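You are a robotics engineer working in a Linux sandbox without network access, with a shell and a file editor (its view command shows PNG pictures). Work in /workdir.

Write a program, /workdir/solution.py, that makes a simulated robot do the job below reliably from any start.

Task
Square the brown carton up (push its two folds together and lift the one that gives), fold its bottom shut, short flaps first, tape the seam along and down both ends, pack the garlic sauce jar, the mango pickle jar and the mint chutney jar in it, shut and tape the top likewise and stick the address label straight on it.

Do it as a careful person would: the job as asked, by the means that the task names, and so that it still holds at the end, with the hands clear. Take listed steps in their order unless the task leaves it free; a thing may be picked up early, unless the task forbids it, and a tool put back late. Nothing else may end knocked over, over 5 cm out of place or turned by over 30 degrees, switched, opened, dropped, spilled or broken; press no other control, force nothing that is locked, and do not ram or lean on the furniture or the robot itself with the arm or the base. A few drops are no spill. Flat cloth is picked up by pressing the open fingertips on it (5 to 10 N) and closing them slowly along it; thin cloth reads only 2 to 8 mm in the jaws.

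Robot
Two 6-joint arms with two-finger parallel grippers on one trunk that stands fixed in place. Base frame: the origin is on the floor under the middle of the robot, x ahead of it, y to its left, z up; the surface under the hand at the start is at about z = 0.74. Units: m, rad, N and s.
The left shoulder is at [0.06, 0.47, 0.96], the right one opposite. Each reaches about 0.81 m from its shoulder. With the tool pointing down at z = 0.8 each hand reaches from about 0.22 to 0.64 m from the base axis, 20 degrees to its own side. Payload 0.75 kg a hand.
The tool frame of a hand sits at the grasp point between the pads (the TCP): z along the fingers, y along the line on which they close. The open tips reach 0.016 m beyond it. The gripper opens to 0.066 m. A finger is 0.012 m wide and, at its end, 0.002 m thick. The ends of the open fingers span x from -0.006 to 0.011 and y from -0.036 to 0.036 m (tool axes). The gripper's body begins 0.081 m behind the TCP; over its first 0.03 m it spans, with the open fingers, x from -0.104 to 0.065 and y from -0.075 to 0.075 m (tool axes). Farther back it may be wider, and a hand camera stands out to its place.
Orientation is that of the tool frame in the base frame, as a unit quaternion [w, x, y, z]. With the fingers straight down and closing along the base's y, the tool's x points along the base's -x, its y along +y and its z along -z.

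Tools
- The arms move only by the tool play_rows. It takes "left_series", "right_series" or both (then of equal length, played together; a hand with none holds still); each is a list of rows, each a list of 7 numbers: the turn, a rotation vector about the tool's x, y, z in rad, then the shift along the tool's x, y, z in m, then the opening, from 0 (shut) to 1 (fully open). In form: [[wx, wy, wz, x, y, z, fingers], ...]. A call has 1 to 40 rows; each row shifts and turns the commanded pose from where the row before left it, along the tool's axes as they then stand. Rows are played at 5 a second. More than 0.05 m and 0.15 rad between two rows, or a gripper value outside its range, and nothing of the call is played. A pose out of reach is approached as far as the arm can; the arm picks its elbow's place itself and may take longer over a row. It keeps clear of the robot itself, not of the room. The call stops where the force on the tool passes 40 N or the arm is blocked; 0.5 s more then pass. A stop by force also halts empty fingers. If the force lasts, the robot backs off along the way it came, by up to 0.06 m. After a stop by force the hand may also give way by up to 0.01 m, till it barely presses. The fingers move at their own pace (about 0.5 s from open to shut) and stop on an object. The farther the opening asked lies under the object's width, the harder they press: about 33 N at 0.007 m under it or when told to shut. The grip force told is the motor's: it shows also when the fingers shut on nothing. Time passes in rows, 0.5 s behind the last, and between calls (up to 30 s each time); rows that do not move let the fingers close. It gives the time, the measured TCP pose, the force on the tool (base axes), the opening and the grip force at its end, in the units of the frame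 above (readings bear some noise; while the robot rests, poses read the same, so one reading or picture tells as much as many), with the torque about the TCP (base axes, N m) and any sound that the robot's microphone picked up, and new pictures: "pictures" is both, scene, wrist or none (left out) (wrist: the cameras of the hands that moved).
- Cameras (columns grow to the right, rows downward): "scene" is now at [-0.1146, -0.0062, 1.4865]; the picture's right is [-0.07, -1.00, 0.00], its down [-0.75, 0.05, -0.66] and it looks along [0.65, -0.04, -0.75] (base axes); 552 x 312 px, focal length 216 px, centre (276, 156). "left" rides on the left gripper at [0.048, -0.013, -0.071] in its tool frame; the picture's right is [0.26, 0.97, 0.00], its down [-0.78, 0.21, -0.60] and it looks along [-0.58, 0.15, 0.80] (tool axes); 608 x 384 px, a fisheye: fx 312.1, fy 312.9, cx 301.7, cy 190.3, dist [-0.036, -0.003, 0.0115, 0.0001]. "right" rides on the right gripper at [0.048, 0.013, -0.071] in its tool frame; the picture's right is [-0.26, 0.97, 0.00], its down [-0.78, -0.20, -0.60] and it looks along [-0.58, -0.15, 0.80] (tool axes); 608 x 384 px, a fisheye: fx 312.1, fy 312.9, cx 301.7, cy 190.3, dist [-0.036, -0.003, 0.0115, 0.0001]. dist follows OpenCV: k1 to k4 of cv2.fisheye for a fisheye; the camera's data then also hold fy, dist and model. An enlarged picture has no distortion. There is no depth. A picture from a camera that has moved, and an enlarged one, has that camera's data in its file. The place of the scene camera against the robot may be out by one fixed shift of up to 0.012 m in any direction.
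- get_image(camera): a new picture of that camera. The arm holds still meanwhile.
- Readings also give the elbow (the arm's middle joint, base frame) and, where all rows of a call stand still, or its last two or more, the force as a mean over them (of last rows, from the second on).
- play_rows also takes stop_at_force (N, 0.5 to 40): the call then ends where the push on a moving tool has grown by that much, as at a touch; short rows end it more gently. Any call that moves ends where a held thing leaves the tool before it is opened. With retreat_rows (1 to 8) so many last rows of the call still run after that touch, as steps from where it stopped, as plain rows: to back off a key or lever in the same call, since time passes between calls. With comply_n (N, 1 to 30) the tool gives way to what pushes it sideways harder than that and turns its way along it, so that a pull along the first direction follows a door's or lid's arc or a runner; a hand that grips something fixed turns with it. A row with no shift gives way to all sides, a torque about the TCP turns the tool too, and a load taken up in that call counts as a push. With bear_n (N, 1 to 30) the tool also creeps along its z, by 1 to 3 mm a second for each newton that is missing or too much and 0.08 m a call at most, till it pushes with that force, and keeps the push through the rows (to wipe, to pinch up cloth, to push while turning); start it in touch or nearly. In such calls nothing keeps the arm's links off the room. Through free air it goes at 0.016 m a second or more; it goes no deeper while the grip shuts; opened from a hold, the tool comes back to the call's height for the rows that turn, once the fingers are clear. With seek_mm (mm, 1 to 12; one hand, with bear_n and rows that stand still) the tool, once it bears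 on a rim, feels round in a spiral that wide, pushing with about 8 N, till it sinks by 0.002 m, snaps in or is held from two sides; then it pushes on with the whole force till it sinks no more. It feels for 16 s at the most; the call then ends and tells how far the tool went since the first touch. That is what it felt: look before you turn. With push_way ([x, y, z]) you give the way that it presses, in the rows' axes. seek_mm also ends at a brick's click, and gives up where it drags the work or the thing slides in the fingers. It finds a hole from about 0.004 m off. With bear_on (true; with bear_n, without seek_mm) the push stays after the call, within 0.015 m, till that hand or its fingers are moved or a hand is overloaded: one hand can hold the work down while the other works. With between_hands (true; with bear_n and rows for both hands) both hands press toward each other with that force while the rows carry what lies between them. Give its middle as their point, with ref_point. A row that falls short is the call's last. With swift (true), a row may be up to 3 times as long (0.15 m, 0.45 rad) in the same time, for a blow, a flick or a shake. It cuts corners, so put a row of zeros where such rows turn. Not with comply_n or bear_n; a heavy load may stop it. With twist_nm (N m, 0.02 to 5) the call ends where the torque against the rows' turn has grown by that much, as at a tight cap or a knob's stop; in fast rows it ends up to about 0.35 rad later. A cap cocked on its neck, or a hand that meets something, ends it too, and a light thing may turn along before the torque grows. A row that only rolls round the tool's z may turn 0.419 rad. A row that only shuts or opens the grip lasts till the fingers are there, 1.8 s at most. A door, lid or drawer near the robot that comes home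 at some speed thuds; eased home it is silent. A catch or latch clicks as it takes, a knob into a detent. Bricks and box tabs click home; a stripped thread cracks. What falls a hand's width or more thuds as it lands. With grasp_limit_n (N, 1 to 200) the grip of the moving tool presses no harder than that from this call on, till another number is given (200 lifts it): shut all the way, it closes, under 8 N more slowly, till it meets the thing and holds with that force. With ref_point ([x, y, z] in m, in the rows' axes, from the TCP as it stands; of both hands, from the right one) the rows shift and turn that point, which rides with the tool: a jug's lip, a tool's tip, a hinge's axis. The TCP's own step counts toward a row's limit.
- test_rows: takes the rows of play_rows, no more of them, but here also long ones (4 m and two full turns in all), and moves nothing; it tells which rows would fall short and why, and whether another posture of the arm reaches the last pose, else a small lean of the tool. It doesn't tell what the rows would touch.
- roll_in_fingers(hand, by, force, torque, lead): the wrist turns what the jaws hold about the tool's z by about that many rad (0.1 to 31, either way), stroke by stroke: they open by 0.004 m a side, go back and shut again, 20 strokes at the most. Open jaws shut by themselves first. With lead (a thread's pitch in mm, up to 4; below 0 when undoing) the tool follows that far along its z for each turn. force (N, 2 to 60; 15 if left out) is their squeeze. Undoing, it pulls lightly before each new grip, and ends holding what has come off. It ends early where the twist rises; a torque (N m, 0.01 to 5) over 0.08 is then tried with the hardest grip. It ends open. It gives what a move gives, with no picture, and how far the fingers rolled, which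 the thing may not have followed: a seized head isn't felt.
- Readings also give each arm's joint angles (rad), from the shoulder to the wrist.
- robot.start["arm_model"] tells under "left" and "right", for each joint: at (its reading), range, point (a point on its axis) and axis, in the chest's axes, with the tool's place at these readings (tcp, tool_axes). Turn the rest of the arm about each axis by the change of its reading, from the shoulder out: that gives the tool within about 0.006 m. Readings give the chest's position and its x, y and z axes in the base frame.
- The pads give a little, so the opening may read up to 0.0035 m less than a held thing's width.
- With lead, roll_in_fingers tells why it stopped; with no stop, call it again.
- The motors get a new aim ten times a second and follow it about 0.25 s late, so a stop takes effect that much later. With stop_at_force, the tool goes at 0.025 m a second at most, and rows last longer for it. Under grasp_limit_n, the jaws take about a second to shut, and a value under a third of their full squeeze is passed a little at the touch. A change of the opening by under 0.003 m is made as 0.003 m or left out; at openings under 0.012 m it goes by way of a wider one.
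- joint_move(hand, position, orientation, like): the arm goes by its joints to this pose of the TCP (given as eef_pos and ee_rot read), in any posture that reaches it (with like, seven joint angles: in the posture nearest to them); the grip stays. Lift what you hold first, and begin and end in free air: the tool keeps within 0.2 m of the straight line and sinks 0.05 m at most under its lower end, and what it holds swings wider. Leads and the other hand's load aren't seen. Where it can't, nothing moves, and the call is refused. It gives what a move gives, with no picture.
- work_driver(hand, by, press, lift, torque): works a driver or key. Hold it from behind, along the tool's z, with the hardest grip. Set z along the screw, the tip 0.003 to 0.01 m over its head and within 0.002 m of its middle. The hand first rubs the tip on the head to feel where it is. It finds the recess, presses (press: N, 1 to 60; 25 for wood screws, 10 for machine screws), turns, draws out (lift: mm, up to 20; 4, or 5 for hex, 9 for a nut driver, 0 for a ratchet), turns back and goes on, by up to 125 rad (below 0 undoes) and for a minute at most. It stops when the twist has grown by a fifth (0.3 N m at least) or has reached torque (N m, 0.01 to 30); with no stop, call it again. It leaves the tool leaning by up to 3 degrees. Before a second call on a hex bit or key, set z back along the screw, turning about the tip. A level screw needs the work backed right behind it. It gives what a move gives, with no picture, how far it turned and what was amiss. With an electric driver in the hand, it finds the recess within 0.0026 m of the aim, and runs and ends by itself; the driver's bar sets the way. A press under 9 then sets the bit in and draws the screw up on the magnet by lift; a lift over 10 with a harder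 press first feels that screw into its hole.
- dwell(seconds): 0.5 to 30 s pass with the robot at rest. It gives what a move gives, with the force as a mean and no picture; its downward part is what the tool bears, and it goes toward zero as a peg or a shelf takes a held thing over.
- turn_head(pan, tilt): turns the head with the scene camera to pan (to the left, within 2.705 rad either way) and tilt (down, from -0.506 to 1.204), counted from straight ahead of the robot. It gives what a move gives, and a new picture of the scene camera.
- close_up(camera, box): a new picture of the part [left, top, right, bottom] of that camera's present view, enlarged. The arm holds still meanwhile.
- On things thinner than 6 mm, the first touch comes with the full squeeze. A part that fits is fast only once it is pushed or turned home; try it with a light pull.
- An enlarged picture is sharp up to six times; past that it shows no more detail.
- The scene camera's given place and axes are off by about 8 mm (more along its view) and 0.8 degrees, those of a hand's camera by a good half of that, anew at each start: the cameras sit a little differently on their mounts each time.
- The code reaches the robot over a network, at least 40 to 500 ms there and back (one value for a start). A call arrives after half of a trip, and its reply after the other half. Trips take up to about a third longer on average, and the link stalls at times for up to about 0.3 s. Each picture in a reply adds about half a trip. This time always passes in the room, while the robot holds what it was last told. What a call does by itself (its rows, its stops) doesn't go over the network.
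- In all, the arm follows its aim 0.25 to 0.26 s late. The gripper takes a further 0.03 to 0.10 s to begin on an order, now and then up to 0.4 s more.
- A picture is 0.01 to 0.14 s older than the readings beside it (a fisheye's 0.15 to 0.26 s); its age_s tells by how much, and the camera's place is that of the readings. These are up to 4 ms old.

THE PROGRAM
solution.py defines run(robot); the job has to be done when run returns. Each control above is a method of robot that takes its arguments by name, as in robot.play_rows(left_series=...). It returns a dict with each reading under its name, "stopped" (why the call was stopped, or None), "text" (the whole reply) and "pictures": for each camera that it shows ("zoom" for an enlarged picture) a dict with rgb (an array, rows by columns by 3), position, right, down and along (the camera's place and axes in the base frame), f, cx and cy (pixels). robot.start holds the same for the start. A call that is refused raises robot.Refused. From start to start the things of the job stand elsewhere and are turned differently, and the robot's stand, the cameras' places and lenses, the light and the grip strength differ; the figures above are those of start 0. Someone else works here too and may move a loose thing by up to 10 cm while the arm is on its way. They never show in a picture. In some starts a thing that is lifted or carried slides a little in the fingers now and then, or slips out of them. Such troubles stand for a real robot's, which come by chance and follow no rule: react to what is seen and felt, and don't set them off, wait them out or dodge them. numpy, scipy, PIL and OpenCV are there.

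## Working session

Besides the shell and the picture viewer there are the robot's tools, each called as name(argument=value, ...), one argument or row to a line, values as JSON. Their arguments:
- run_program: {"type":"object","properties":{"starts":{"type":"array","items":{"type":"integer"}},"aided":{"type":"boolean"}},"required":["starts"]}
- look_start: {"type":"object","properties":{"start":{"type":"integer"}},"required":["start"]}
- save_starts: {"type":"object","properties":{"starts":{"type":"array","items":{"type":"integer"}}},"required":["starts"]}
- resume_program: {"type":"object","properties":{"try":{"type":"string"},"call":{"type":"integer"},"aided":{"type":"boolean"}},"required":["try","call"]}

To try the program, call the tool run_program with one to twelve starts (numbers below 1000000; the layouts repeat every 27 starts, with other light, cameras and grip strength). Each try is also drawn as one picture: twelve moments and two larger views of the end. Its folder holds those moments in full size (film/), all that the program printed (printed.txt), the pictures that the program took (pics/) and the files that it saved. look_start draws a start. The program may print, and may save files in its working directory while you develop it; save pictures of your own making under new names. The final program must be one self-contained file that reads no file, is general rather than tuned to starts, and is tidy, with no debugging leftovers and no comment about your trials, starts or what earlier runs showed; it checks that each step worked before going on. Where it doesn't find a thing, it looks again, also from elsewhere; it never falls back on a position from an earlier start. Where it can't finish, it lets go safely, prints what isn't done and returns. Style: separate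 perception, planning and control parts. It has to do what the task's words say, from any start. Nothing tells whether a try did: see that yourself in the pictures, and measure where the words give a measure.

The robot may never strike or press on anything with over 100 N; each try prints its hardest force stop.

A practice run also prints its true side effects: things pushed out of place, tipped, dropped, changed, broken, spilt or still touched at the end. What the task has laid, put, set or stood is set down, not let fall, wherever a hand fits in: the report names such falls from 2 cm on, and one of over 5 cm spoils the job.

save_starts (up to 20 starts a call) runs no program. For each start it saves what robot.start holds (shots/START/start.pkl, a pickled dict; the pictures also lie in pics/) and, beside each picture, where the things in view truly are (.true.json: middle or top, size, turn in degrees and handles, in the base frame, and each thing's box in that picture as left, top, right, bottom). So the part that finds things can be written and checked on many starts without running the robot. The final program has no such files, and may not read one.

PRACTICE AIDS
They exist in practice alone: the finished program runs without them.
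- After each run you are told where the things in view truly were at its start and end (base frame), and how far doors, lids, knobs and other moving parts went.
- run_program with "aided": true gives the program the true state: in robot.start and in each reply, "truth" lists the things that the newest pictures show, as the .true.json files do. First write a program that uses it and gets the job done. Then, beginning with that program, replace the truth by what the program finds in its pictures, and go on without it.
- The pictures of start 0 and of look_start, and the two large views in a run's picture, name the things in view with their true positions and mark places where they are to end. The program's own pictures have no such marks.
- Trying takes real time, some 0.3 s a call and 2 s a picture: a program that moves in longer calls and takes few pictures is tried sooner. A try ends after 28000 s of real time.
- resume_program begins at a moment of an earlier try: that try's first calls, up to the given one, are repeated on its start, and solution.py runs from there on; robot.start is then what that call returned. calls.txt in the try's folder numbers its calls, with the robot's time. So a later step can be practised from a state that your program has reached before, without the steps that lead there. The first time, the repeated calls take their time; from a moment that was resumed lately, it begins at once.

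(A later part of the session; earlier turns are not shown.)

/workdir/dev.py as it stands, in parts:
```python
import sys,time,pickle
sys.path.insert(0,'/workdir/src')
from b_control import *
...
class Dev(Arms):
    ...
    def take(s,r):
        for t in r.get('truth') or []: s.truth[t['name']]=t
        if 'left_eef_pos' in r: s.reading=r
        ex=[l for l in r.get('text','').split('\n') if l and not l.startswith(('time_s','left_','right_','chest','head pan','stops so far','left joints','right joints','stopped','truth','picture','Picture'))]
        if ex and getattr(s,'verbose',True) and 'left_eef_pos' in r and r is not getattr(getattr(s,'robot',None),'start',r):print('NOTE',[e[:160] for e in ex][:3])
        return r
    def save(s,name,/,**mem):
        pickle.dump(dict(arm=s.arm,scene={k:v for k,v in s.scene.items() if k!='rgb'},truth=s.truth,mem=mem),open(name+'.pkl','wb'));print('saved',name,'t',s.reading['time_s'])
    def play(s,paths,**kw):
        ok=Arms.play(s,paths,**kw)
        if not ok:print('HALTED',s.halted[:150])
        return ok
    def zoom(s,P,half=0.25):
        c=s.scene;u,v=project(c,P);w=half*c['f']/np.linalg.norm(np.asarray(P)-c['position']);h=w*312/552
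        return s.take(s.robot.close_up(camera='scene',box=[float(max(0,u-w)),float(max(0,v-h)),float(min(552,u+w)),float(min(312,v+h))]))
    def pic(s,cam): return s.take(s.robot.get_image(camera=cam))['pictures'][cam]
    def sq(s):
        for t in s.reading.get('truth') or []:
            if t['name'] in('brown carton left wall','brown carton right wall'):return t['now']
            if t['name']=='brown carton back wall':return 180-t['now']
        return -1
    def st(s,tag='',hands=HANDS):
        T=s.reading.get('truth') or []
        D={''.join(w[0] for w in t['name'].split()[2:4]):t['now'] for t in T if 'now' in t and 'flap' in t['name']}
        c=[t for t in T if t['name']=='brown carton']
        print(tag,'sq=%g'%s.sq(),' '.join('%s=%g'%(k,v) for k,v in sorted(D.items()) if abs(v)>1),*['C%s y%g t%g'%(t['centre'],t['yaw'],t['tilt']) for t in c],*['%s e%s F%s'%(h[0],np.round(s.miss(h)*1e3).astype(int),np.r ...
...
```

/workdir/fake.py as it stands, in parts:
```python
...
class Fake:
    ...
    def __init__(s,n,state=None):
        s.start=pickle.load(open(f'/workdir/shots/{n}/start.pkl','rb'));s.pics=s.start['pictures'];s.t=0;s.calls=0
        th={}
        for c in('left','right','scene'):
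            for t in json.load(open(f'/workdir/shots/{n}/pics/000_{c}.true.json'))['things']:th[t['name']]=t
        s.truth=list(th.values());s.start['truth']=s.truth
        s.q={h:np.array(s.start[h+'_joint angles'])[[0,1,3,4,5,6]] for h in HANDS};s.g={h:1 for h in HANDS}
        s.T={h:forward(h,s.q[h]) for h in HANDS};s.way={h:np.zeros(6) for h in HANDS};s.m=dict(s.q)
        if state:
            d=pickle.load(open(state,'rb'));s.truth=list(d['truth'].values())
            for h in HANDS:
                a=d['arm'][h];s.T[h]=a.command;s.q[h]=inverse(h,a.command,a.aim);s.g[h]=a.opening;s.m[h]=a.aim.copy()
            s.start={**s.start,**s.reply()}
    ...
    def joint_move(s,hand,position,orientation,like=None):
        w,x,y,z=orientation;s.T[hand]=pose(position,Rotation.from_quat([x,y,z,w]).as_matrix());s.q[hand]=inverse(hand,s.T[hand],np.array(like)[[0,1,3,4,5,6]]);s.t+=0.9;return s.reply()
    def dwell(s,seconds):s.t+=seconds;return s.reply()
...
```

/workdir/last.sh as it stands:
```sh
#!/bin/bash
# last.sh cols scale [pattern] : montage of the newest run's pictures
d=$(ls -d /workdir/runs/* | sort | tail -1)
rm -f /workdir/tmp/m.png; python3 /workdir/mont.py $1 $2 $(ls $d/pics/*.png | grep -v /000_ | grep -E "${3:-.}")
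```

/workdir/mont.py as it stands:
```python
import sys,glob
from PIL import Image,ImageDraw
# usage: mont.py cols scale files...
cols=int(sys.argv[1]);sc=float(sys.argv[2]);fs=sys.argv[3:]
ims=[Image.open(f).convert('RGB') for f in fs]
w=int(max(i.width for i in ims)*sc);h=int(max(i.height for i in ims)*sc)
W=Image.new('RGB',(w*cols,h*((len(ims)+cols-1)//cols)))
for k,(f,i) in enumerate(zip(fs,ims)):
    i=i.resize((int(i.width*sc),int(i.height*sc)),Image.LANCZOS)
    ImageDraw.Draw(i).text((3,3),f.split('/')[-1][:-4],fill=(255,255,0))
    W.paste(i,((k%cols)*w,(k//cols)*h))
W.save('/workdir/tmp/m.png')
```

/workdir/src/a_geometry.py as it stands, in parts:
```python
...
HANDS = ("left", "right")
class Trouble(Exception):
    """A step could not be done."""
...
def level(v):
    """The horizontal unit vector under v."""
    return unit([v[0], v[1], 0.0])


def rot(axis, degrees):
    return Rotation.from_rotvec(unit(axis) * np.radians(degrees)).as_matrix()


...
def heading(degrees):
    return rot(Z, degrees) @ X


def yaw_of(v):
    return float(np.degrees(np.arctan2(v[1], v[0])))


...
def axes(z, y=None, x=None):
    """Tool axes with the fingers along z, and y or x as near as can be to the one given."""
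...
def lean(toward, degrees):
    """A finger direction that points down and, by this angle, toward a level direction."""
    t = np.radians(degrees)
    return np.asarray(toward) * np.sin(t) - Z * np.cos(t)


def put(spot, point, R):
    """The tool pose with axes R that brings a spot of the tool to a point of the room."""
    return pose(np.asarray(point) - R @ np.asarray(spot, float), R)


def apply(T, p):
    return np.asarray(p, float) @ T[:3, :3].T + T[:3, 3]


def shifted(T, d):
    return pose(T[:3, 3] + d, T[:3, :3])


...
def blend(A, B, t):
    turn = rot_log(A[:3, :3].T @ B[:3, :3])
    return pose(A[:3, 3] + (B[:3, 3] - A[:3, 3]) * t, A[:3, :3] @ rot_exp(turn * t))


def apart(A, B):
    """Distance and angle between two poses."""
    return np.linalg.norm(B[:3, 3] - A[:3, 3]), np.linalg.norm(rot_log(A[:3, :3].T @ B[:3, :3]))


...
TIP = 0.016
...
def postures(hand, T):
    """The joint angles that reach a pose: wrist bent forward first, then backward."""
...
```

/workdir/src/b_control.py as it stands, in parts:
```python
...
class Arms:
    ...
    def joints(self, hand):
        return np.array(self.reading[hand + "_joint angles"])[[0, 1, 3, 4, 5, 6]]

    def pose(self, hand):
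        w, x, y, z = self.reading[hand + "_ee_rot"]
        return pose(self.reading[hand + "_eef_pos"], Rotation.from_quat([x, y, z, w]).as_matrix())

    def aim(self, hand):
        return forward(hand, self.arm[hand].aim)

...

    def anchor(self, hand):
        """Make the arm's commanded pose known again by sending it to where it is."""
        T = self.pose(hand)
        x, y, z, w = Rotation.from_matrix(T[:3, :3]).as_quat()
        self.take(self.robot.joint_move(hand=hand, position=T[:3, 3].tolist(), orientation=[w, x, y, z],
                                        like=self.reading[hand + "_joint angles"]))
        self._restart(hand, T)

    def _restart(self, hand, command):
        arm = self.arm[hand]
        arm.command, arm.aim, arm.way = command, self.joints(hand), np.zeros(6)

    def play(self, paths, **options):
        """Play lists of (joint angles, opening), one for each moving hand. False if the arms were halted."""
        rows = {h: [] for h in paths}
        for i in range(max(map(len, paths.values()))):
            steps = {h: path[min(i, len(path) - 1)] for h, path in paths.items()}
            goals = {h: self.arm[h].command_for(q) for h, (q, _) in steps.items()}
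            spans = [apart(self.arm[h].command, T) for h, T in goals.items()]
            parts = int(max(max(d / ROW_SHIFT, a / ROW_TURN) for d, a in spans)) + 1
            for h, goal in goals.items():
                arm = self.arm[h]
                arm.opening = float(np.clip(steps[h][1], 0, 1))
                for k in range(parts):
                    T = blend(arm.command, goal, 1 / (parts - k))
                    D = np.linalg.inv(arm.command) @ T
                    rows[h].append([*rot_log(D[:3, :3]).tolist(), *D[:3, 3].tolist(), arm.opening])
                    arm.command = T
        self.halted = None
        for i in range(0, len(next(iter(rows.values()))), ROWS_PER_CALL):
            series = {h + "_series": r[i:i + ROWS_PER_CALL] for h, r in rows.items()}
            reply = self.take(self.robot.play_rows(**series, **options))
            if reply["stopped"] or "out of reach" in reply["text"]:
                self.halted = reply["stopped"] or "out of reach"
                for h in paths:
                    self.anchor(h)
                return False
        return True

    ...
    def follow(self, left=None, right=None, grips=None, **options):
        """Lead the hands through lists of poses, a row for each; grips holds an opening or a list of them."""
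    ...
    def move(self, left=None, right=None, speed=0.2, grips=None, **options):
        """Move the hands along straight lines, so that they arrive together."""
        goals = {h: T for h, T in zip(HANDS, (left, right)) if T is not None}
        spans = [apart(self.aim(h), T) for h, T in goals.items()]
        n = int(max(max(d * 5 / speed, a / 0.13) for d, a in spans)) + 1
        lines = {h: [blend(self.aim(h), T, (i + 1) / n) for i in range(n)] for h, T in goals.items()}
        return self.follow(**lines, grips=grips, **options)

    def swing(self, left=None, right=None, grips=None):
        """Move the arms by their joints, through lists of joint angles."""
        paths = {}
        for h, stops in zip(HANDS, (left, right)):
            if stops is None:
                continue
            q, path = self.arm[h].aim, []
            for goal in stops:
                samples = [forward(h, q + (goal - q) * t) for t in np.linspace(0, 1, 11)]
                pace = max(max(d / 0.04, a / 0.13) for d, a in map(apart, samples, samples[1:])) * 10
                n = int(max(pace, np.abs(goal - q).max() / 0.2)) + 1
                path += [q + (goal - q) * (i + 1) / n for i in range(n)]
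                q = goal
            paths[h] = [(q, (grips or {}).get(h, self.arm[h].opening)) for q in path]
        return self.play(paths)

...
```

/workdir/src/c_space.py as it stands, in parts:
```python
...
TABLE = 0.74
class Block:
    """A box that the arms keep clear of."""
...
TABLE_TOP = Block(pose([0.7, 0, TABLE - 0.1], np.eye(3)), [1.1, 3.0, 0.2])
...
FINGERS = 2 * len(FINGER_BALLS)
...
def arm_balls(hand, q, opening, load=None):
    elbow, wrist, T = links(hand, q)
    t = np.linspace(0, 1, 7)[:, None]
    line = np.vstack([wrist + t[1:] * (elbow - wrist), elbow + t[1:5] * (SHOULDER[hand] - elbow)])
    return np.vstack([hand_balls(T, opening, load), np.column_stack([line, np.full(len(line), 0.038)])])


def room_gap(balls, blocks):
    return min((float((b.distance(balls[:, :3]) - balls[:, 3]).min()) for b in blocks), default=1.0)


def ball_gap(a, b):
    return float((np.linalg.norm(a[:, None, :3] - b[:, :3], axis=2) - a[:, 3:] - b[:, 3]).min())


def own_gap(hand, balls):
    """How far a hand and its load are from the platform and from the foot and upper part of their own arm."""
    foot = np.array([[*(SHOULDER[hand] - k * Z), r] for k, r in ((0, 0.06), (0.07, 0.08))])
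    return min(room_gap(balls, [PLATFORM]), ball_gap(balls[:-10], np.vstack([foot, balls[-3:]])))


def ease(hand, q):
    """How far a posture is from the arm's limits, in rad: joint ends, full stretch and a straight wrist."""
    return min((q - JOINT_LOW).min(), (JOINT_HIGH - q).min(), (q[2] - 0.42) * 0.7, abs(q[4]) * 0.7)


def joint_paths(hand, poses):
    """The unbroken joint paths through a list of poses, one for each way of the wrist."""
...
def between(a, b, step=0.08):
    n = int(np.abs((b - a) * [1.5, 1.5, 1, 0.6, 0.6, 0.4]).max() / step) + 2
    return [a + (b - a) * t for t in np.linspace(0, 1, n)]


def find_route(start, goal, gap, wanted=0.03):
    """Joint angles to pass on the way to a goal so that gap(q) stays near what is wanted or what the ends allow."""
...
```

```bash
cd /workdir && python3 - <<'E'
s=open('src/b_control.py').read()
old=s[s.index("    def anchor(self, hand):"):s.index("    def play(self, paths")]
new='''    def anchor(self, hand):
        """Make the arm's commanded pose known again by sending it to where it is."""
        T = self.pose(hand)
        self._send(hand, T, self.joints(hand))
        self._restart(hand, T)

    def _send(self, hand, T, q):
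        x, y, z, w = Rotation.from_matrix(T[:3, :3]).as_quat()
        try:
            return not self.take(self.robot.joint_move(hand=hand, position=T[:3, 3].tolist(), orientation=[w, x, y, z],
                                                       like=np.insert(q, 2, 0.0).tolist()))["stopped"]
        except self.robot.Refused:
            return False

    def _restart(self, hand, command):
        arm = self.arm[hand]
        arm.command, arm.aim, arm.way = command, self.joints(hand), np.zeros(6)

'''
s=s.replace(old,new)
s=s.replace('''    def swing(self, left=None''','''    def trace(self, left=None, right=None, speed=0.2, grips=None, **options):
        """Lead the hands through lists of poses of equal length, on straight lines between them."""
        ways = {h: [self.aim(h)] + list(poses) for h, poses in zip(HANDS, (left, right)) if poses is not None}
        lines = {h: [] for h in ways}
        for i in range(len(next(iter(ways.values()))) - 1):
            spans = [apart(w[i], w[i + 1]) for w in ways.values()]
            n = int(max(max(d * 5 / speed, a / 0.13) for d, a in spans)) + 1
            for h, w in ways.items():
                lines[h] += [blend(w[i], w[i + 1], (k + 1) / n) for k in range(n)]
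        return self.follow(**lines, grips=grips, **options)

    def swing(self, left=None''')
old=s[s.index('        goals = {h: T for h, T in zip(HANDS, (left, right)) if T is not None}'):s.index("    def trace(")]
s=s.replace(old,'''        goals = {h: [T] for h, T in zip(HANDS, (left, right)) if T is not None}
        return self.trace(**goals, speed=speed, grips=grips, **options)

''')
open('src/b_control.py','w').write(s)
E
cat > src/d_plan.py <<'E'
from c_space import *
import itertools

# ======================================================================
# Planning: the carton and the hands' ways round it
# ======================================================================

# The carton's frame lies in the middle of its walls: x along it, z from its bottom to its top.
HINGE_LONG, HINGE_SHORT, CARD = 0.21, 0.14, 0.0037
HALF = np.array([HINGE_LONG / 2 + CARD, HINGE_SHORT / 2 + CARD, 0.0505])
FLAP = 0.069


def carton_block(K, bottom=FLAP, top=FLAP):
    """The room that the carton takes with flaps standing out this far at its two ends."""
    return Block(K @ pose([0, 0, (top - bottom) / 2], np.eye(3)), 2 * HALF + [0, 0, top + bottom])


def resting_height(R, bottom, top):
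    """How high the carton's middle is when it rests on the table with these axes."""
    return TABLE + abs(R[2, 0]) * HALF[0] + abs(R[2, 1]) * HALF[1] + max(R[2, 2] * (HALF[2] + bottom), -R[2, 2] * (HALF[2] + top))


class Way:
    """A joint path for one hand and how good it is: 1 with room and ease to spare, under 0 if it cannot be taken."""

    def __init__(self, hand, poses, path, opening, load, merit, note):
        self.hand, self.poses, self.path, self.merit, self.note = hand, poses, path, merit, note
        self.balls = [arm_balls(hand, q, opening, load) for q in path]


def find_ways(hand, choices, opening, blocks, work=None, load=None):
    """Ways for (poses, cost, note) choices, the best first. work holds, for each pose, blocks that only the fingers may touch."""
    ways = []
    for poses, cost, note in choices:
        for path in joint_paths(hand, poses):
            merit = min(min(ease(hand, q) for q in path) / 0.25, 1.0)
            if merit < 0:
                continue
            way = Way(hand, poses, path, opening, load, merit, note)
            every = np.vstack(way.balls)
            gaps = [room_gap(every, blocks)] + [own_gap(hand, b) for b in way.balls]
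            for i, balls in enumerate(way.balls):
                gaps.append(0.01 + room_gap(balls[FINGERS:], [TABLE_TOP] + (work[i] if work else [])))
            way.merit = min(merit, min(gaps) / 0.03)
            if way.merit > 0:
                way.merit -= cost
                ways.append(way)
    return sorted(ways, key=lambda w: -w.merit)


def pair_ways(lefts, rights, most=12):
    """The best two ways that keep the arms apart when they are taken in step."""
    best = None
    for a, b in itertools.product(lefts[:most], rights[:most]):
        merit = min(a.merit, b.merit) + 0.2 * max(a.merit, b.merit)
        if best is None or merit > best[0]:
            gap = min(ball_gap(p, q) for p, q in zip(a.balls, b.balls))
            merit += min(gap / 0.03 - 1, 0)
            if gap > 0 and (best is None or merit > best[0]):
                best = (merit, a, b)
    if best is None:
        raise Trouble("the hands find no way round the carton")
    return best[1:]


def turning_path(start, end, roll, bottom, top):
    """Poses of the carton as it is lifted, rolled by this angle about its length and set down."""
    yaw = (yaw_of(end[:3, 0]) - yaw_of(start[:3, 0]) + 180) % 360 - 180
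    n = int(abs(roll) / 15) + 1 if roll else 5
    path = [start]
    for t in np.linspace(0, 1, n):
        R = rot(Z, yaw * t) @ start[:3, :3] @ rot(X, roll * t)
        p = start[:3, 3] + (end[:3, 3] - start[:3, 3]) * t
        p[2] = max(resting_height(R, bottom, top) + 0.02, TABLE + 0.13)
        path.append(pose(p, R))
    return path + [end]


def plan_squeeze(path, bottom, top, blocks, press):
    """Ways for carrying the carton between the hands: the open right one turns it, the shut left one is its pivot."""
    steps = [path[0]] * 2 + path + [path[-1]] * 2
    out = [0.04, 0.012] + [-press] * len(path) + [0.012, 0.04]
    share = np.clip((np.arange(len(steps)) - 3) / (len(path) - 3), 0, 1)
    work = [[carton_block(K, bottom, top)] for K in steps]

    def at_wall(K, side, R, spot, gap):
        normal = side * K[:3, 0]
        edge = 0.006 * abs(R[:, 0] @ normal)
        return put([0, 0, TIP], apply(K, [side * HALF[0], *spot]) + normal * (gap + edge), R)

    rights, lefts = [], []
    for line, first, last in itertools.product(range(0, 360, 30), (-45, -25, 0, 25, 45), (-45, -25, 0, 25, 45)):
        poses = []
        for K, gap, t in zip(steps, out, share):
            y = K[:3, :3] @ rot(X, line) @ Y
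            z = rot(y, first + (last - first) * t) @ -K[:3, 0]
            poses.append(at_wall(K, 1, axes(z, y=y), (0, 0), gap))
        rights.append((poses, 0.001 * (abs(first) + abs(last)) + 0.001 * abs(first - last), (line, first, last)))
    for down, first, last, roll in itertools.product((20, 35, 50), (-30, 0, 30), (-30, 0, 30), (-60, 0, 60)):
        poses = []
        for K, gap, t in zip(steps, out, share):
            z = lean(rot(Z, first + (last - first) * t) @ level(K[:3, 0]), 90 - down)
            poses.append(at_wall(K, -1, rot(z, roll) @ axes(z, x=-Z), (0, 0), gap))
        lefts.append((poses, 0.001 * (down + abs(first) + abs(last)) + 0.0005 * abs(roll), (down, first, last, roll)))
    slack = [[Block(w[0].T, 2 * w[0].half - [2 * press, 0, 0])] for w in work]
    return pair_ways(find_ways("left", lefts, 0.0, blocks, slack), find_ways("right", rights, 1.0, blocks, slack))
E
cat > src/f_job.py <<'E'
from b_control import *
from d_plan import *

# ======================================================================
# The job
# ======================================================================

HOME = {"left": pose([0.25, 0.42, 1.08], axes(lean(X, 10), x=-X)), "right": pose([0.25, -0.42, 1.08], axes(lean(X, 10), x=-X))}
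OTHER = {"left": "right", "right": "left"}


class Worker:
    """Moves the hands about the table without touching what is known to be on it."""

    def __init__(self, arms, table):
        self.arms, self.table = arms, table
        self.load = {h: None for h in HANDS}

    def balls(self, hand, q=None, opening=None):
        arm = self.arms.arm[hand]
        return arm_balls(hand, arm.aim if q is None else q, arm.opening if opening is None else opening, self.load[hand])

    def go(self, left=None, right=None, grips=None):
        """Bring the arms to these joint angles by free ways, together where that is safe."""
        goals = {h: q for h, q in zip(HANDS, (left, right)) if q is not None}
        grips = {h: (grips or {}).get(h, self.arms.arm[h].opening) for h in HANDS}
        wide = {h: max(grips[h], self.arms.arm[h].opening) for h in HANDS}
        blocks = self.table.blocks() + self.table.carton_blocks() + [TABLE_TOP]
        for order in itertools.permutations(goals):
            where, routes = {h: self.arms.arm[h].aim for h in HANDS}, {}
            try:
                for h in order:
                    other = self.balls(OTHER[h], where[OTHER[h]], wide[OTHER[h]])

                    def gap(q):
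                        balls = self.balls(h, q, wide[h])
                        return min(room_gap(balls, blocks), own_gap(h, balls), ball_gap(balls, other))

                    routes[h] = find_route(where[h], goals[h], gap)
                    where[h] = goals[h]
                break
            except Trouble:
                routes = None
        if routes is None:
            raise Trouble("there is no free way for the arms")
        swept = [np.vstack([self.balls(h, q, wide[h]) for a, b in zip([self.arms.arm[h].aim] + r, r) for q in between(a, b, 0.2)])
                 for h, r in routes.items()]
        turns = [routes] if len(routes) == 2 and ball_gap(*swept) > 0.02 else [{h: r} for h, r in routes.items()]
        for turn in turns:
            if not self.arms.swing(**turn, grips=grips):
                raise Trouble("an arm was stopped on its way")

    def home(self, *hands):
        self.go(**{h: postures(h, HOME[h])[0] for h in hands or HANDS})

    def carry(self, start, end, roll, bottom, top):
        """Squeeze the carton between the hands by its short walls, roll it and set it down."""
        arms = self.arms
        path = turning_path(start, end, roll, bottom, top)
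        left, right = plan_squeeze(path, bottom, top, self.table.blocks(), 0.012)
        print("carry", left.note, left.merit, right.note, right.merit)
        self.go(left.path[0], right.path[0], grips={"left": 0.0, "right": 1.0})
        arms.trace(left.poses[1:3], right.poses[1:3], speed=0.05)
        arms.st("squeezed")
        arms.trace(left.poses[3:-3], right.poses[3:-3], speed=0.12)
        arms.st("rolled")
        arms.move(shifted(left.poses[-3], -0.003 * Z), shifted(right.poses[-3], -0.003 * Z), speed=0.05)
        arms.st("down")
        arms.trace(left.poses[-2:], right.poses[-2:], speed=0.05)
        arms.st("free")
E
cat >> dev.py <<'E'
from f_job import *
class TrueTable:
    def __init__(s,b):s.b=b;s.ends=(FLAP,FLAP);s.K=None
    def blocks(s):
        out=[]
        for k,t in s.b.truth.items():
            if 'size' in t and 'centre' in t and 'brown' not in k and k not in getattr(s,'skip',()) and 'address' not in k:
                out.append(Block(pose(t['centre'],rot(Z,t['yaw'])),t['size']))
        return out
    def carton_blocks(s):return [] if s.K is None else [carton_block(s.K,*s.ends)]
    def find(s):
        T=s.b.truth;now={t['name'] for t in s.b.reading.get('truth') or []}
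        g=lambda n:np.array(T['brown carton '+n]['centre'])
        s.K=carton_pose(s.b);return s.K
def carton_pose(b,quiet=False):
    """Fit the tube's pose to whatever parts the newest truth lists."""
    L={t['name'][13:]:t for t in b.reading['truth'] if t['name'].startswith('brown carton') and 'inside' not in t['name']}
    th=np.radians(b.sq());e=np.array([np.cos(th),-np.sin(th),0])*0.07
    mid={'':np.array([0,0.0018,0])-e,'front':np.array([0,0.0018,0])-e,'back':e-[0,0.0018,0],'left':np.array([-0.1068,0,0]),'right':np.array([0.1068,0,0])}
    M=[];P=[]
    for n,t in L.items():
        w=n.split()
        if not w or w[1]=='wall':M.append(mid[w[0] if w else '']);P.append(t['centre'])
        else:M.append(mid[w[0]]+Z*0.0505*(1 if w[1]=='top' else -1));P.append(t['pivot'])
    M=np.array(M);P=np.array(P);U,S,V=np.linalg.svd((P-P.mean(0)).T@(M-M.mean(0)));R=U@np.diag([1,1,np.linalg.det(U@V)])@V
    K=pose(P.mean(0)-R@M.mean(0),R)
    if not quiet:print('K',K[:3,3],'yaw %.1f'%yaw_of(K[:3,0]),'z',K[:3,2],'n',len(M),'res %.4f'%np.abs(apply(K,M)-P).max())
    return K
E
cat > solution.py <<'E'
import sys
sys.path.insert(0,'/workdir')
from dev import *
def run(robot):
    b=Dev(robot,'/workdir/runs/035_start0/squared.pkl');tab=TrueTable(b);w=Worker(b,tab)
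    b.pic('scene');b.take(robot.dwell(seconds=0.5))
    K=tab.find()
    R=rot(Z,-40)@rot(X,180)
    E=pose([0.46,-0.13,resting_height(R,FLAP,FLAP)],R)
    t=time.time()
    w.carry(K,E,-90,FLAP,FLAP);print(time.time()-t)
    tab.K=E;w.home();b.zoom(E[:3,3],0.3);b.take(robot.dwell(seconds=0.5));tab.find();b.st('stood')
    b.save('stood')
E
python3 - <<'E'
s=open('/workdir/fake.py').read()
s=s.replace("s.truth=list(d['truth'].values())","s.truth=list(d['truth'].values());s.start['truth']=s.truth")
open('/workdir/fake.py','w').write(s)
E
python3 fake.py 0 /workdir/runs/035_start0/squared.pkl
```

```text
K [ 0.486  -0.1579  0.8135] yaw -70.2 z [0.9409 0.3386 0.0013] n 11 res 0.0037Traceback (most recent call last):
  File "/workdir/fake.py", line 52, in <module>
    runpy.run_path('/workdir/solution.py')['run'](f);print('dry run ok: t=%.0f calls=%d'%(f.t,f.calls))
    ~~~~~~~~~~~~~~~~~~~~~~~~~~~~~~~~~~~~~~~~~~~~~^^^
  File "/workdir/solution.py", line 11, in run
    w.carry(K,E,-90,FLAP,FLAP);print(time.time()-t)
    ~~~~~~~^^^^^^^^^^^^^^^^^^^
  File "/workdir/src/f_job.py", line 60, in carry
    left, right = plan_squeeze(path, bottom, top, self.table.blocks(), 0.012)
                  ~~~~~~~~~~~~^^^^^^^^^^^^^^^^^^^^^^^^^^^^^^^^^^^^^^^^^^^^^^^
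  File "/workdir/src/d_plan.py", line 107, in plan_squeeze
    return pair_ways(find_ways("left", lefts, 0.0, blocks, slack), find_ways("right", rights, 1.0, blocks, slack))
  File "/workdir/src/d_plan.py", line 63, in pair_ways
    raise Trouble("the hands find no way round the carton")
a_geometry.Trouble: the hands find no way round the carton
```

```bash
cd /workdir && cat > tmp/t1.py <<'E'
import sys;sys.path.insert(0,'/workdir')
from dev import *
import d_plan
class B:pass
b=B();b.truth=pickle.load(open('/workdir/runs/035_start0/squared.pkl','rb'))['truth'];tab=TrueTable(b)
K=pose([0.486,-0.158,0.8137],axes(heading(19.8),x=heading(-70.2)))
def pw(l,r):
    print('   left',len(l),[(w.note,round(w.merit,2)) for w in l[:2]],'right',len(r),[(w.note,round(w.merit,2)) for w in r[:3]])
d_plan.pair_ways=pw
for yaw in(-90,-70,-55,-40):
    R=rot(Z,yaw)@rot(X,180);E=pose([0.46,-0.13,resting_height(R,FLAP,FLAP)],R)
    path=turning_path(K,E,-90,FLAP,FLAP);t=time.time()
    print(yaw,apart(path[-2],E));plan_squeeze(path,FLAP,FLAP,tab.blocks(),0.012);print(time.time()-t)
E
python3 tmp/t1.py
```

```text
-90 (np.float64(0.020000000000000018), np.float64(3.624653359093875e-16))
   left 79 [((20, 30, 0, -60), 0.92), ((20, 30, 30, 0), 0.92)] right 24 [((270, 45, -45), 0.68), ((300, 45, 45), 0.61), ((300, 45, 25), 0.59)]
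1.2966675758361816
-70 (np.float64(0.02000000000000013), np.float64(4.502193697355899e-16))
   left 106 [((20, 30, 0, 0), 0.95), ((20, 30, -30, 0), 0.92)] right 5 [((270, 45, -45), 0.54), ((90, -45, 45), 0.51), ((300, 45, 0), 0.03)]
1.1872479915618896
-55 (np.float64(0.019999999999999907), np.float64(3.5529041358922076e-16))
   left 96 [((20, 30, 0, 0), 0.95), ((20, 30, -30, 0), 0.92)] right 3 [((90, -45, 45), 0.26), ((270, 45, -45), 0.26), ((90, -45, 25), -0.0)]
1.041663646697998
-40 (np.float64(0.020000000000000018), np.float64(3.5030123913932817e-16))
   left 96 [((20, 30, 0, 0), 0.95), ((20, 30, -30, 0), 0.92)] right 0 []
0.8960084915161133
```

```bash
cd /workdir && sed -i 's/R=rot(Z,-40)@rot(X,180)/R=rot(Z,-90)@rot(X,180)/' solution.py && python3 fake.py 0 /workdir/runs/035_start0/squared.pkl | cut -c1-150
```

```text
K [ 0.486  -0.1579  0.8135] yaw -70.2 z [0.9409 0.3386 0.0013] n 11 res 0.0037
carry (20, 30, 0, -60) 0.92 (270, 45, -45) 0.6801322827632517
squeezed sq=86.3  C[0.484, -0.154, 0.742] y-71 t0 l e[0 0 0] F[0 0 0] r e[ 2 -2 -1] F[0 0 0]
rolled sq=86.3  C[0.484, -0.154, 0.742] y-71 t0 l e[0 0 0] F[0 0 0] r e[ 3 -2  0] F[0 0 0]
down sq=86.3  C[0.484, -0.154, 0.742] y-71 t0 l e[0 0 0] F[0 0 0] r e[ 3 -2 -1] F[0 0 0]
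free sq=86.3  C[0.484, -0.154, 0.742] y-71 t0 l e[0 0 0] F[0 0 0] r e[ 3 -2 -1] F[0 0 0]
1.2383174896240234
K [ 0.486  -0.1579  0.8135] yaw -70.2 z [0.9409 0.3386 0.0013] n 11 res 0.0037
stood sq=86.3  C[0.484, -0.154, 0.742] y-71 t0 l e[0 0 0] F[0 0 0] r e[2 0 1] F[0 0 0]
saved stood t 23.4
dry run ok: t=23 calls=9
```

resume_program(
  try="035_start0",
  call=43,
  aided=true,
)

```text
start 0: the program ran to its end; ended at 100 s after 10 calls; force stops 0; side effects: none; picture: runs/036_start0/film.png
truly, at the start (base frame, m): brown carton middle [0.442, -0.068, 0.742], turned -69.0 degrees; garlic sauce jar middle [0.42, 0.348, 0.782], turned -90.0 degrees; brown carton inside top [0.401, -0.085, 0.813], turned -69.0 degrees; mango pickle jar middle [0.42, 0.268, 0.782], turned -90.0 degrees; mint chutney jar middle [0.42, 0.188, 0.782], turned -90.0 degrees; address label middle [0.56, 0.224, 0.815], turned -101.0 degrees; brown carton left bottom flap middle [0.353, -0.066, 0.748], turned to 0.0 degrees (shut 90.0, open 0.0); brown carton front bottom flap middle [0.362, -0.1, 0.742], turned to 0.0 degrees (shut 90.0, open 0.0); brown carton left wall middle [0.429, -0.036, 0.748], turned to 2.0 degrees (shut 90.0, open 0.0); brown carton left top flap middle [0.506, -0.006, 0.748], turned to 0.0 degrees (shut 90.0, open 0.0); brown carton front top flap middle [0.523, -0.037, 0.742], turned to 0.0 degrees (shut 90.0, open 0.0); brown carton back bottom flap middle [0.413, -0.23, 0.751], turned to 0.0 degrees (shut 90.0, open 0.0); brown carton back wall middle [0.493, -0.199, 0.751], turned to 178.0 degrees (shut 90.0, open 0.0); preserves board middle [0.42, 0.268, 0.744], turned -90.0 degrees; brown carton back top flap middle [0.574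, -0.167, 0.751], turned to 0.0 degrees (shut 90.0, open 0.0); label feeder middle [0.592, 0.217, 0.777], turned -101.0 degrees
truly, at the end (base frame, m): brown carton middle [0.466, -0.129, 0.742], turned -76.0 degrees; garlic sauce jar middle [0.42, 0.348, 0.782], turned -90.0 degrees; mango pickle jar middle [0.42, 0.268, 0.782], turned -90.0 degrees; mint chutney jar middle [0.42, 0.188, 0.782], turned -90.0 degrees; address label middle [0.56, 0.224, 0.815], turned -101.0 degrees; striped tea towel middle [0.016, 0.63, 0.987], its own corners [[0.157, 0.637, 0.862], [-0.118, 0.643, 0.861], [-0.118, 0.621, 0.87], [0.156, 0.625, 0.869]], 6% lying open; brown carton back bottom flap middle [0.387, -0.166, 0.884], turned to 0.0 degrees (shut 90.0, open 0.0); brown carton right bottom flap middle [0.414, -0.26, 0.813], turned to -0.0 degrees (shut 90.0, open 0.0); brown carton back wall middle [0.471, -0.145, 0.884], turned to 97.2 degrees (shut 90.0, open 0.0); brown carton right wall middle [0.494, -0.241, 0.813], turned to 82.8 degrees (shut 90.0, open 0.0); preserves board middle [0.42, 0.268, 0.744], turned -90.0 degrees; red tape gun middle [0.477, -0.486, 0.769], turned 16.0 degrees
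truly, parts that move: brown carton left bottom flap turns from 90 (shut) to 0 (open) degrees: 0 at the start, 0 to 0 on the way, 0 at the end; brown carton front bottom flap turns from 90 (shut) to 0 (open) degrees: 0 at the start, 0 to 0.6 on the way, 0.6 at the end; brown carton left wall turns from 90 (shut) to 0 (open) degrees: 2 at the start, 2 to 135 on the way, 82.8 at the end; brown carton left top flap turns from 90 (shut) to 0 (open) degrees: 0 at the start, 0 to 0 on the way, 0 at the end; brown carton front top flap turns from 90 (shut) to 0 (open) degrees: 0 at the start, 0 to 0.1 on the way, 0 at the end; brown carton back bottom flap turns from 90 (shut) to 0 (open) degrees: 0 at the start, 0 to 0 on the way, 0 at the end; brown carton back wall turns from 90 (shut) to 0 (open) degrees: 178 at the start, 45 to 178 on the way, 97.2 at the end; brown carton back top flap turns from 90 (shut) to 0 (open) degrees: 0 at the start, 0 to 0 on the way, 0 at the end
K [ 0.4861 -0.1578  0.8136] yaw -70.0 z [0.94   0.3413 0.0015] n 10 res 0.0038
carry (20, 30, 0, -60) 0.92 (270, 45, -45) 0.6534387256258074
squeezed sq=81.6  C[0.486, -0.169, 0.759] y-74 t9 l e[ 1  5 -4] F[-10  17   6] r e[  6 -10   2] F[21 -2 -7]
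rolled sq=82.5  C[0.466, -0.129, 0.742] y-76 t0 l e[-1  1 -1] F[-14   9   4] r e[ 3 -2  3] F[  7   0 -12]
down sq=82.8  C[0.466, -0.129, 0.742] y-76 t0 l e[ 0  2 -1] F[-14  10   5] r e[ 2 -2  3] F[-6 -3  9]
free sq=82.8  C[0.466, -0.129, 0.742] y-76 t0 l e[ 0 -1  3] F[13 -9 -8] r e[4 0 5] F[  9   2 -12]
25.48171067237854
K [ 0.4683 -0.1369  0.8128] yaw -75.1 z [0.9665 0.2568 0.0004] n 5 res 0.0021
stood sq=82.8  C[0.466, -0.129, 0.742] y-76 t0 l e[-1 -2 -1] F[ 7 -3  5] r e[1 0 2] F[ 3  1 -6]
saved stood t 100.3
```

```bash
cd /workdir && cat > film.sh <<'E'
#!/bin/bash
# film.sh [x0 y0 x1 y1 fractions] : crop of the twelve moments of the newest run
d=${D:-$(ls -d /workdir/runs/* | sort | tail -1)}
python3 - "$d" "$@" <<'P'
import sys,glob
from PIL import Image,ImageDraw
d=sys.argv[1];f=[float(v) for v in sys.argv[2:]] or [0.27,0.15,0.77,0.72]
fs=sorted(glob.glob(d+'/film/*.png'));ims=[Image.open(x).convert('RGB') for x in fs];W,H=ims[0].size
ims=[i.crop((int(f[0]*W),int(f[1]*H),int(f[2]*W),int(f[3]*H))) for i in ims];w=330;h=int(ims[0].height*w/ims[0].width)
M=Image.new('RGB',(w*4,h*3))
for k,i in enumerate(ims):
    i=i.resize((w,h),Image.LANCZOS);ImageDraw.Draw(i).text((3,3),fs[k].split('/')[-1][:-4],fill=(255,255,0));M.paste(i,(k%4*w,k//4*h))
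M.save('/workdir/tmp/m.png');print(W,H)
P
tail -1 $d/calls.txt
E
chmod +x film.sh; ./film.sh
```

```text
640 400
53 100.3 s dwell
```

View /workdir/tmp/m.png

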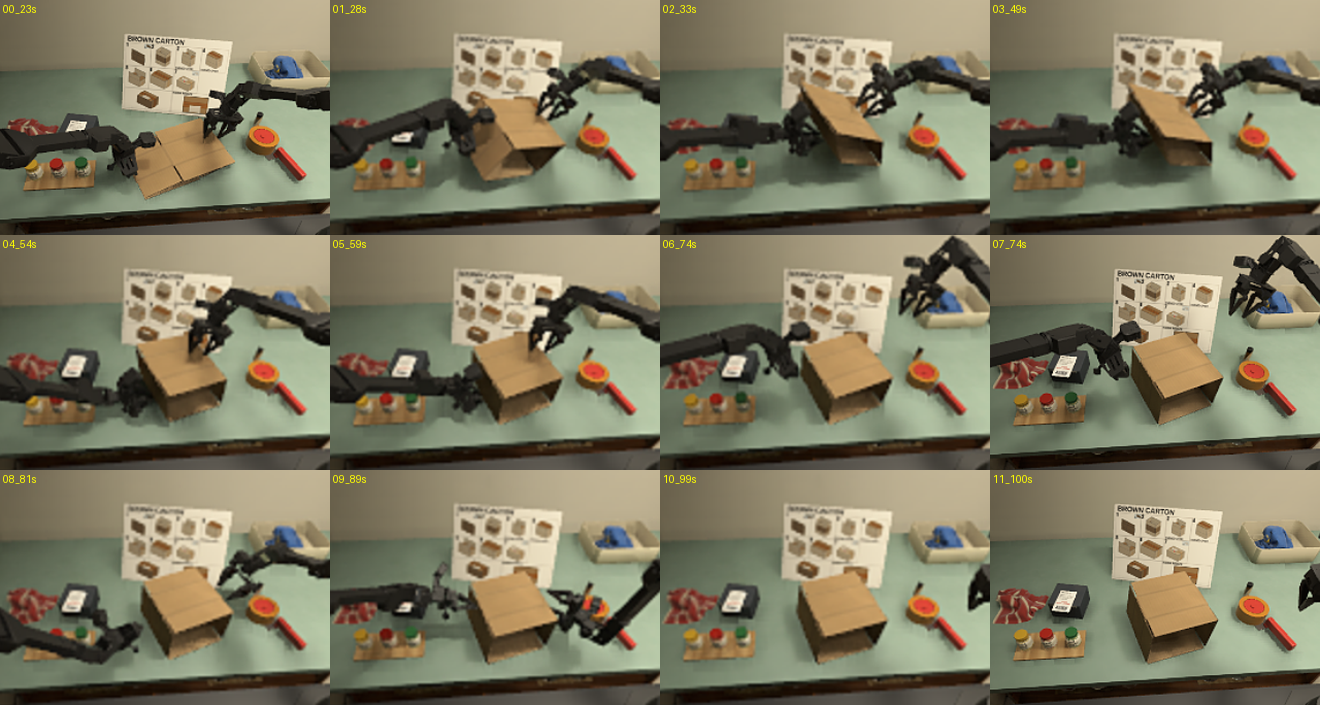

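```bash
cd /workdir && cat > solution.py <<'E'
import sys
sys.path.insert(0,'/workdir')
from dev import *
def run(robot):
    b=Dev(robot,'/workdir/runs/035_start0/squared.pkl');tab=TrueTable(b);w=Worker(b,tab)
    b.pic('scene');b.take(robot.dwell(seconds=0.5))
    K=tab.find()
    R=rot(Z,-90)@rot(X,180)
    E=pose([0.46,-0.13,resting_height(R,FLAP,FLAP)],R)
    path = turning_path(K,E,-90,FLAP,FLAP)
    left, right = plan_squeeze(path, FLAP,FLAP, tab.blocks(), 0.012)
    w.go(left.path[0], right.path[0], grips={"left": 0.0, "right": 1.0})
    for t in (0,0.4,0.55,0.7,0.85,1):
        b.move(blend(left.poses[1],left.poses[2],t),blend(right.poses[1],right.poses[2],t),speed=0.05);b.st(t)
        K2=carton_pose(b,True);Ki=np.linalg.inv(K2)
        print('   Kx',K2[:3,0],'Kz',K2[:3,2],'L',apply(Ki@b.pose('left'),[0,0,TIP]),'R',apply(Ki@b.pose('right'),[0,0.034,TIP]),apply(Ki@b.pose('right'),[0,-0.034,TIP]))
        if t in(0.4,0.7,1):b.zoom(K[:3,3],0.24);b.pic('right');b.pic('left')
E
python3 fake.py 0 /workdir/runs/035_start0/squared.pkl | tail -1
```

```text
dry run ok: t=11 calls=9
```

resume_program(
  try="035_start0",
  call=43,
  aided=true,
)

```text
start 0: the program ran to its end; ended at 89 s after 18 calls; force stops 0; side effects: carton right is still touched; carton left is still touched; carton right top is still touched; picture: runs/037_start0/film.png
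truly, at the start (base frame, m): brown carton middle [0.442, -0.068, 0.742], turned -69.0 degrees; garlic sauce jar middle [0.42, 0.348, 0.782], turned -90.0 degrees; brown carton inside top [0.401, -0.085, 0.813], turned -69.0 degrees; mango pickle jar middle [0.42, 0.268, 0.782], turned -90.0 degrees; mint chutney jar middle [0.42, 0.188, 0.782], turned -90.0 degrees; address label middle [0.56, 0.224, 0.815], turned -101.0 degrees; brown carton left bottom flap middle [0.353, -0.066, 0.748], turned to 0.0 degrees (shut 90.0, open 0.0); brown carton front bottom flap middle [0.362, -0.1, 0.742], turned to 0.0 degrees (shut 90.0, open 0.0); brown carton left wall middle [0.429, -0.036, 0.748], turned to 2.0 degrees (shut 90.0, open 0.0); brown carton left top flap middle [0.506, -0.006, 0.748], turned to 0.0 degrees (shut 90.0, open 0.0); brown carton front top flap middle [0.523, -0.037, 0.742], turned to 0.0 degrees (shut 90.0, open 0.0); brown carton back bottom flap middle [0.413, -0.23, 0.751], turned to 0.0 degrees (shut 90.0, open 0.0); brown carton back wall middle [0.493, -0.199, 0.751], turned to 178.0 degrees (shut 90.0, open 0.0); preserves board middle [0.42, 0.268, 0.744], turned -90.0 degrees; brown carton back top flap middle [0.574, -0.167, 0.751], turned to 0.0 degrees (shut 90.0, open 0.0); label feeder middle [0.592, 0.217, 0.777], turned -101.0 degrees
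truly, at the end (base frame, m): brown carton middle [0.482, -0.162, 0.767], turned -73.0 degrees; mint chutney jar middle [0.42, 0.188, 0.782], turned -90.0 degrees; address label middle [0.56, 0.224, 0.815], turned -101.0 degrees; brown carton left wall middle [0.454, -0.069, 0.813], turned to 69.9 degrees (shut 90.0, open 0.0); brown carton right wall middle [0.514, -0.268, 0.864], turned to 69.9 degrees (shut 90.0, open 0.0); brown carton right top flap middle [0.593, -0.244, 0.863], turned to -0.0 degrees (shut 90.0, open 0.0); brown carton left bottom flap middle [0.375, -0.093, 0.813], turned to 0.0 degrees (shut 90.0, open 0.0); brown carton left top flap middle [0.533, -0.046, 0.813], turned to 0.0 degrees (shut 90.0, open 0.0); brown carton right bottom flap middle [0.434, -0.291, 0.863], turned to -0.0 degrees (shut 90.0, open 0.0); brown carton back wall middle [0.486, -0.175, 0.91], turned to 110.1 degrees (shut 90.0, open 0.0); brown carton back top flap middle [0.569, -0.151, 0.91], turned to 0.0 degrees (shut 90.0, open 0.0); brown carton front bottom flap middle [0.399, -0.186, 0.767], turned to 0.6 degrees (shut 90.0, open 0.0); brown carton front top flap middle [0.565, -0.137, 0.767], turned to 0.1 degrees (shut 90.0, open 0.0); brown carton back bottom flap middle [0.403, -0.2, 0.91], turned to 0.0 degrees (shut 90.0, open 0.0); red tape gun middle [0.477, -0.486, 0.769], turned 16.0 degrees; carton leaflet middle [0.802, -0.165, 0.873], turned -102.0 degrees
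truly, parts that move: brown carton left bottom flap turns from 90 (shut) to 0 (open) degrees: 0 at the start, 0 to 0 on the way, 0 at the end; brown carton front bottom flap turns from 90 (shut) to 0 (open) degrees: 0 at the start, 0 to 0.6 on the way, 0.6 at the end; brown carton left wall turns from 90 (shut) to 0 (open) degrees: 2 at the start, 2 to 86.3 on the way, 69.9 at the end; brown carton left top flap turns from 90 (shut) to 0 (open) degrees: 0 at the start, 0 to 0 on the way, 0 at the end; brown carton front top flap turns from 90 (shut) to 0 (open) degrees: 0 at the start, 0 to 0.1 on the way, 0.1 at the end; brown carton back bottom flap turns from 90 (shut) to 0 (open) degrees: 0 at the start, 0 to 0 on the way, 0 at the end; brown carton back wall turns from 90 (shut) to 0 (open) degrees: 178 at the start, 93.7 to 178 on the way, 110.1 at the end; brown carton back top flap turns from 90 (shut) to 0 (open) degrees: 0 at the start, 0 to 0 on the way, 0 at the end
K [ 0.4856 -0.158   0.8135] yaw -70.5 z [0.9429 0.3331 0.0001] n 11 res 0.0037
0 sq=86.3  C[0.484, -0.154, 0.742] y-71 t0 l e[0 3 1] F[-7 12  6] r e[ 3 -1  1] F[21  2 -7]
   Kx [ 0.3331 -0.9429 -0.0022] Kz [0.9429 0.3331 0.0001] L [-0.125  -0.001   0.0004] R [ 0.1266 -0.0003 -0.0316] [ 0.1271 -0.0008  0.0364]
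0.4 sq=86.3  C[0.484, -0.154, 0.742] y-71 t0 l e[-1  2  0] F[-8 13  6] r e[ 2 -1  0] F[20  1 -6]
   Kx [ 0.3331 -0.9429 -0.0022] Kz [0.9429 0.3331 0.0001] L [-0.1151  0.     -0.0006] R [ 0.1163 -0.0001 -0.0324] [ 0.1168 -0.0006  0.0356]
0.55 sq=84.7  C[0.484, -0.154, 0.742] y-71 t0 l e[-1  2  0] F[-8 14  5] r e[ 1 -1  0] F[21  2 -7]
   Kx [ 0.3315 -0.9435 -0.0028] Kz [ 0.9435  0.3315 -0.0005] L [-0.1132 -0.0001 -0.0008] R [ 0.1115 -0.0002 -0.0335] [ 0.1119 -0.0006  0.0345]
0.7 sq=83.3  C[0.48, -0.157, 0.742] y-73 t0 l e[ 0  2 -1] F[-10  17   6] r e[ 2 -3  0] F[16 -1 -6]
   Kx [ 0.2859 -0.9583  0.0027] Kz [0.9583 0.2859 0.0006] L [-0.1136  0.0001 -0.0001] R [ 0.1073  0.0002 -0.0228] [ 0.1044 -0.0001  0.0451]
0.85 sq=83.8  C[0.482, -0.163, 0.747] y-74 t3 l e[ 1  4 -2] F[-10  18   7] r e[ 4 -7  0] F[20 -2 -8]
   Kx [ 0.2791 -0.9591  0.0473] Kz [0.9602 0.2795 0.0014] L [-0.1132  0.0018  0.0011] R [ 0.1054  0.0108 -0.0206] [0.1022 0.0102 0.0473]
1 sq=75.1  C[0.482, -0.166, 0.764] y-74 t13 l e[ 1  4 -1] F[-9 17  6] r e[ 4 -8  0] F[20 -1 -6]
   Kx [ 0.2724 -0.9381  0.2141] Kz [ 0.9604  0.2788 -0.0002] L [-0.1133 -0.0003  0.0018] R [ 0.0947  0.0446 -0.0206] [0.0915 0.0431 0.0473]
```

```bash
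cd /workdir && ./last.sh 3 0.7 "zoom|right|left"
```

```text
(no output)
```

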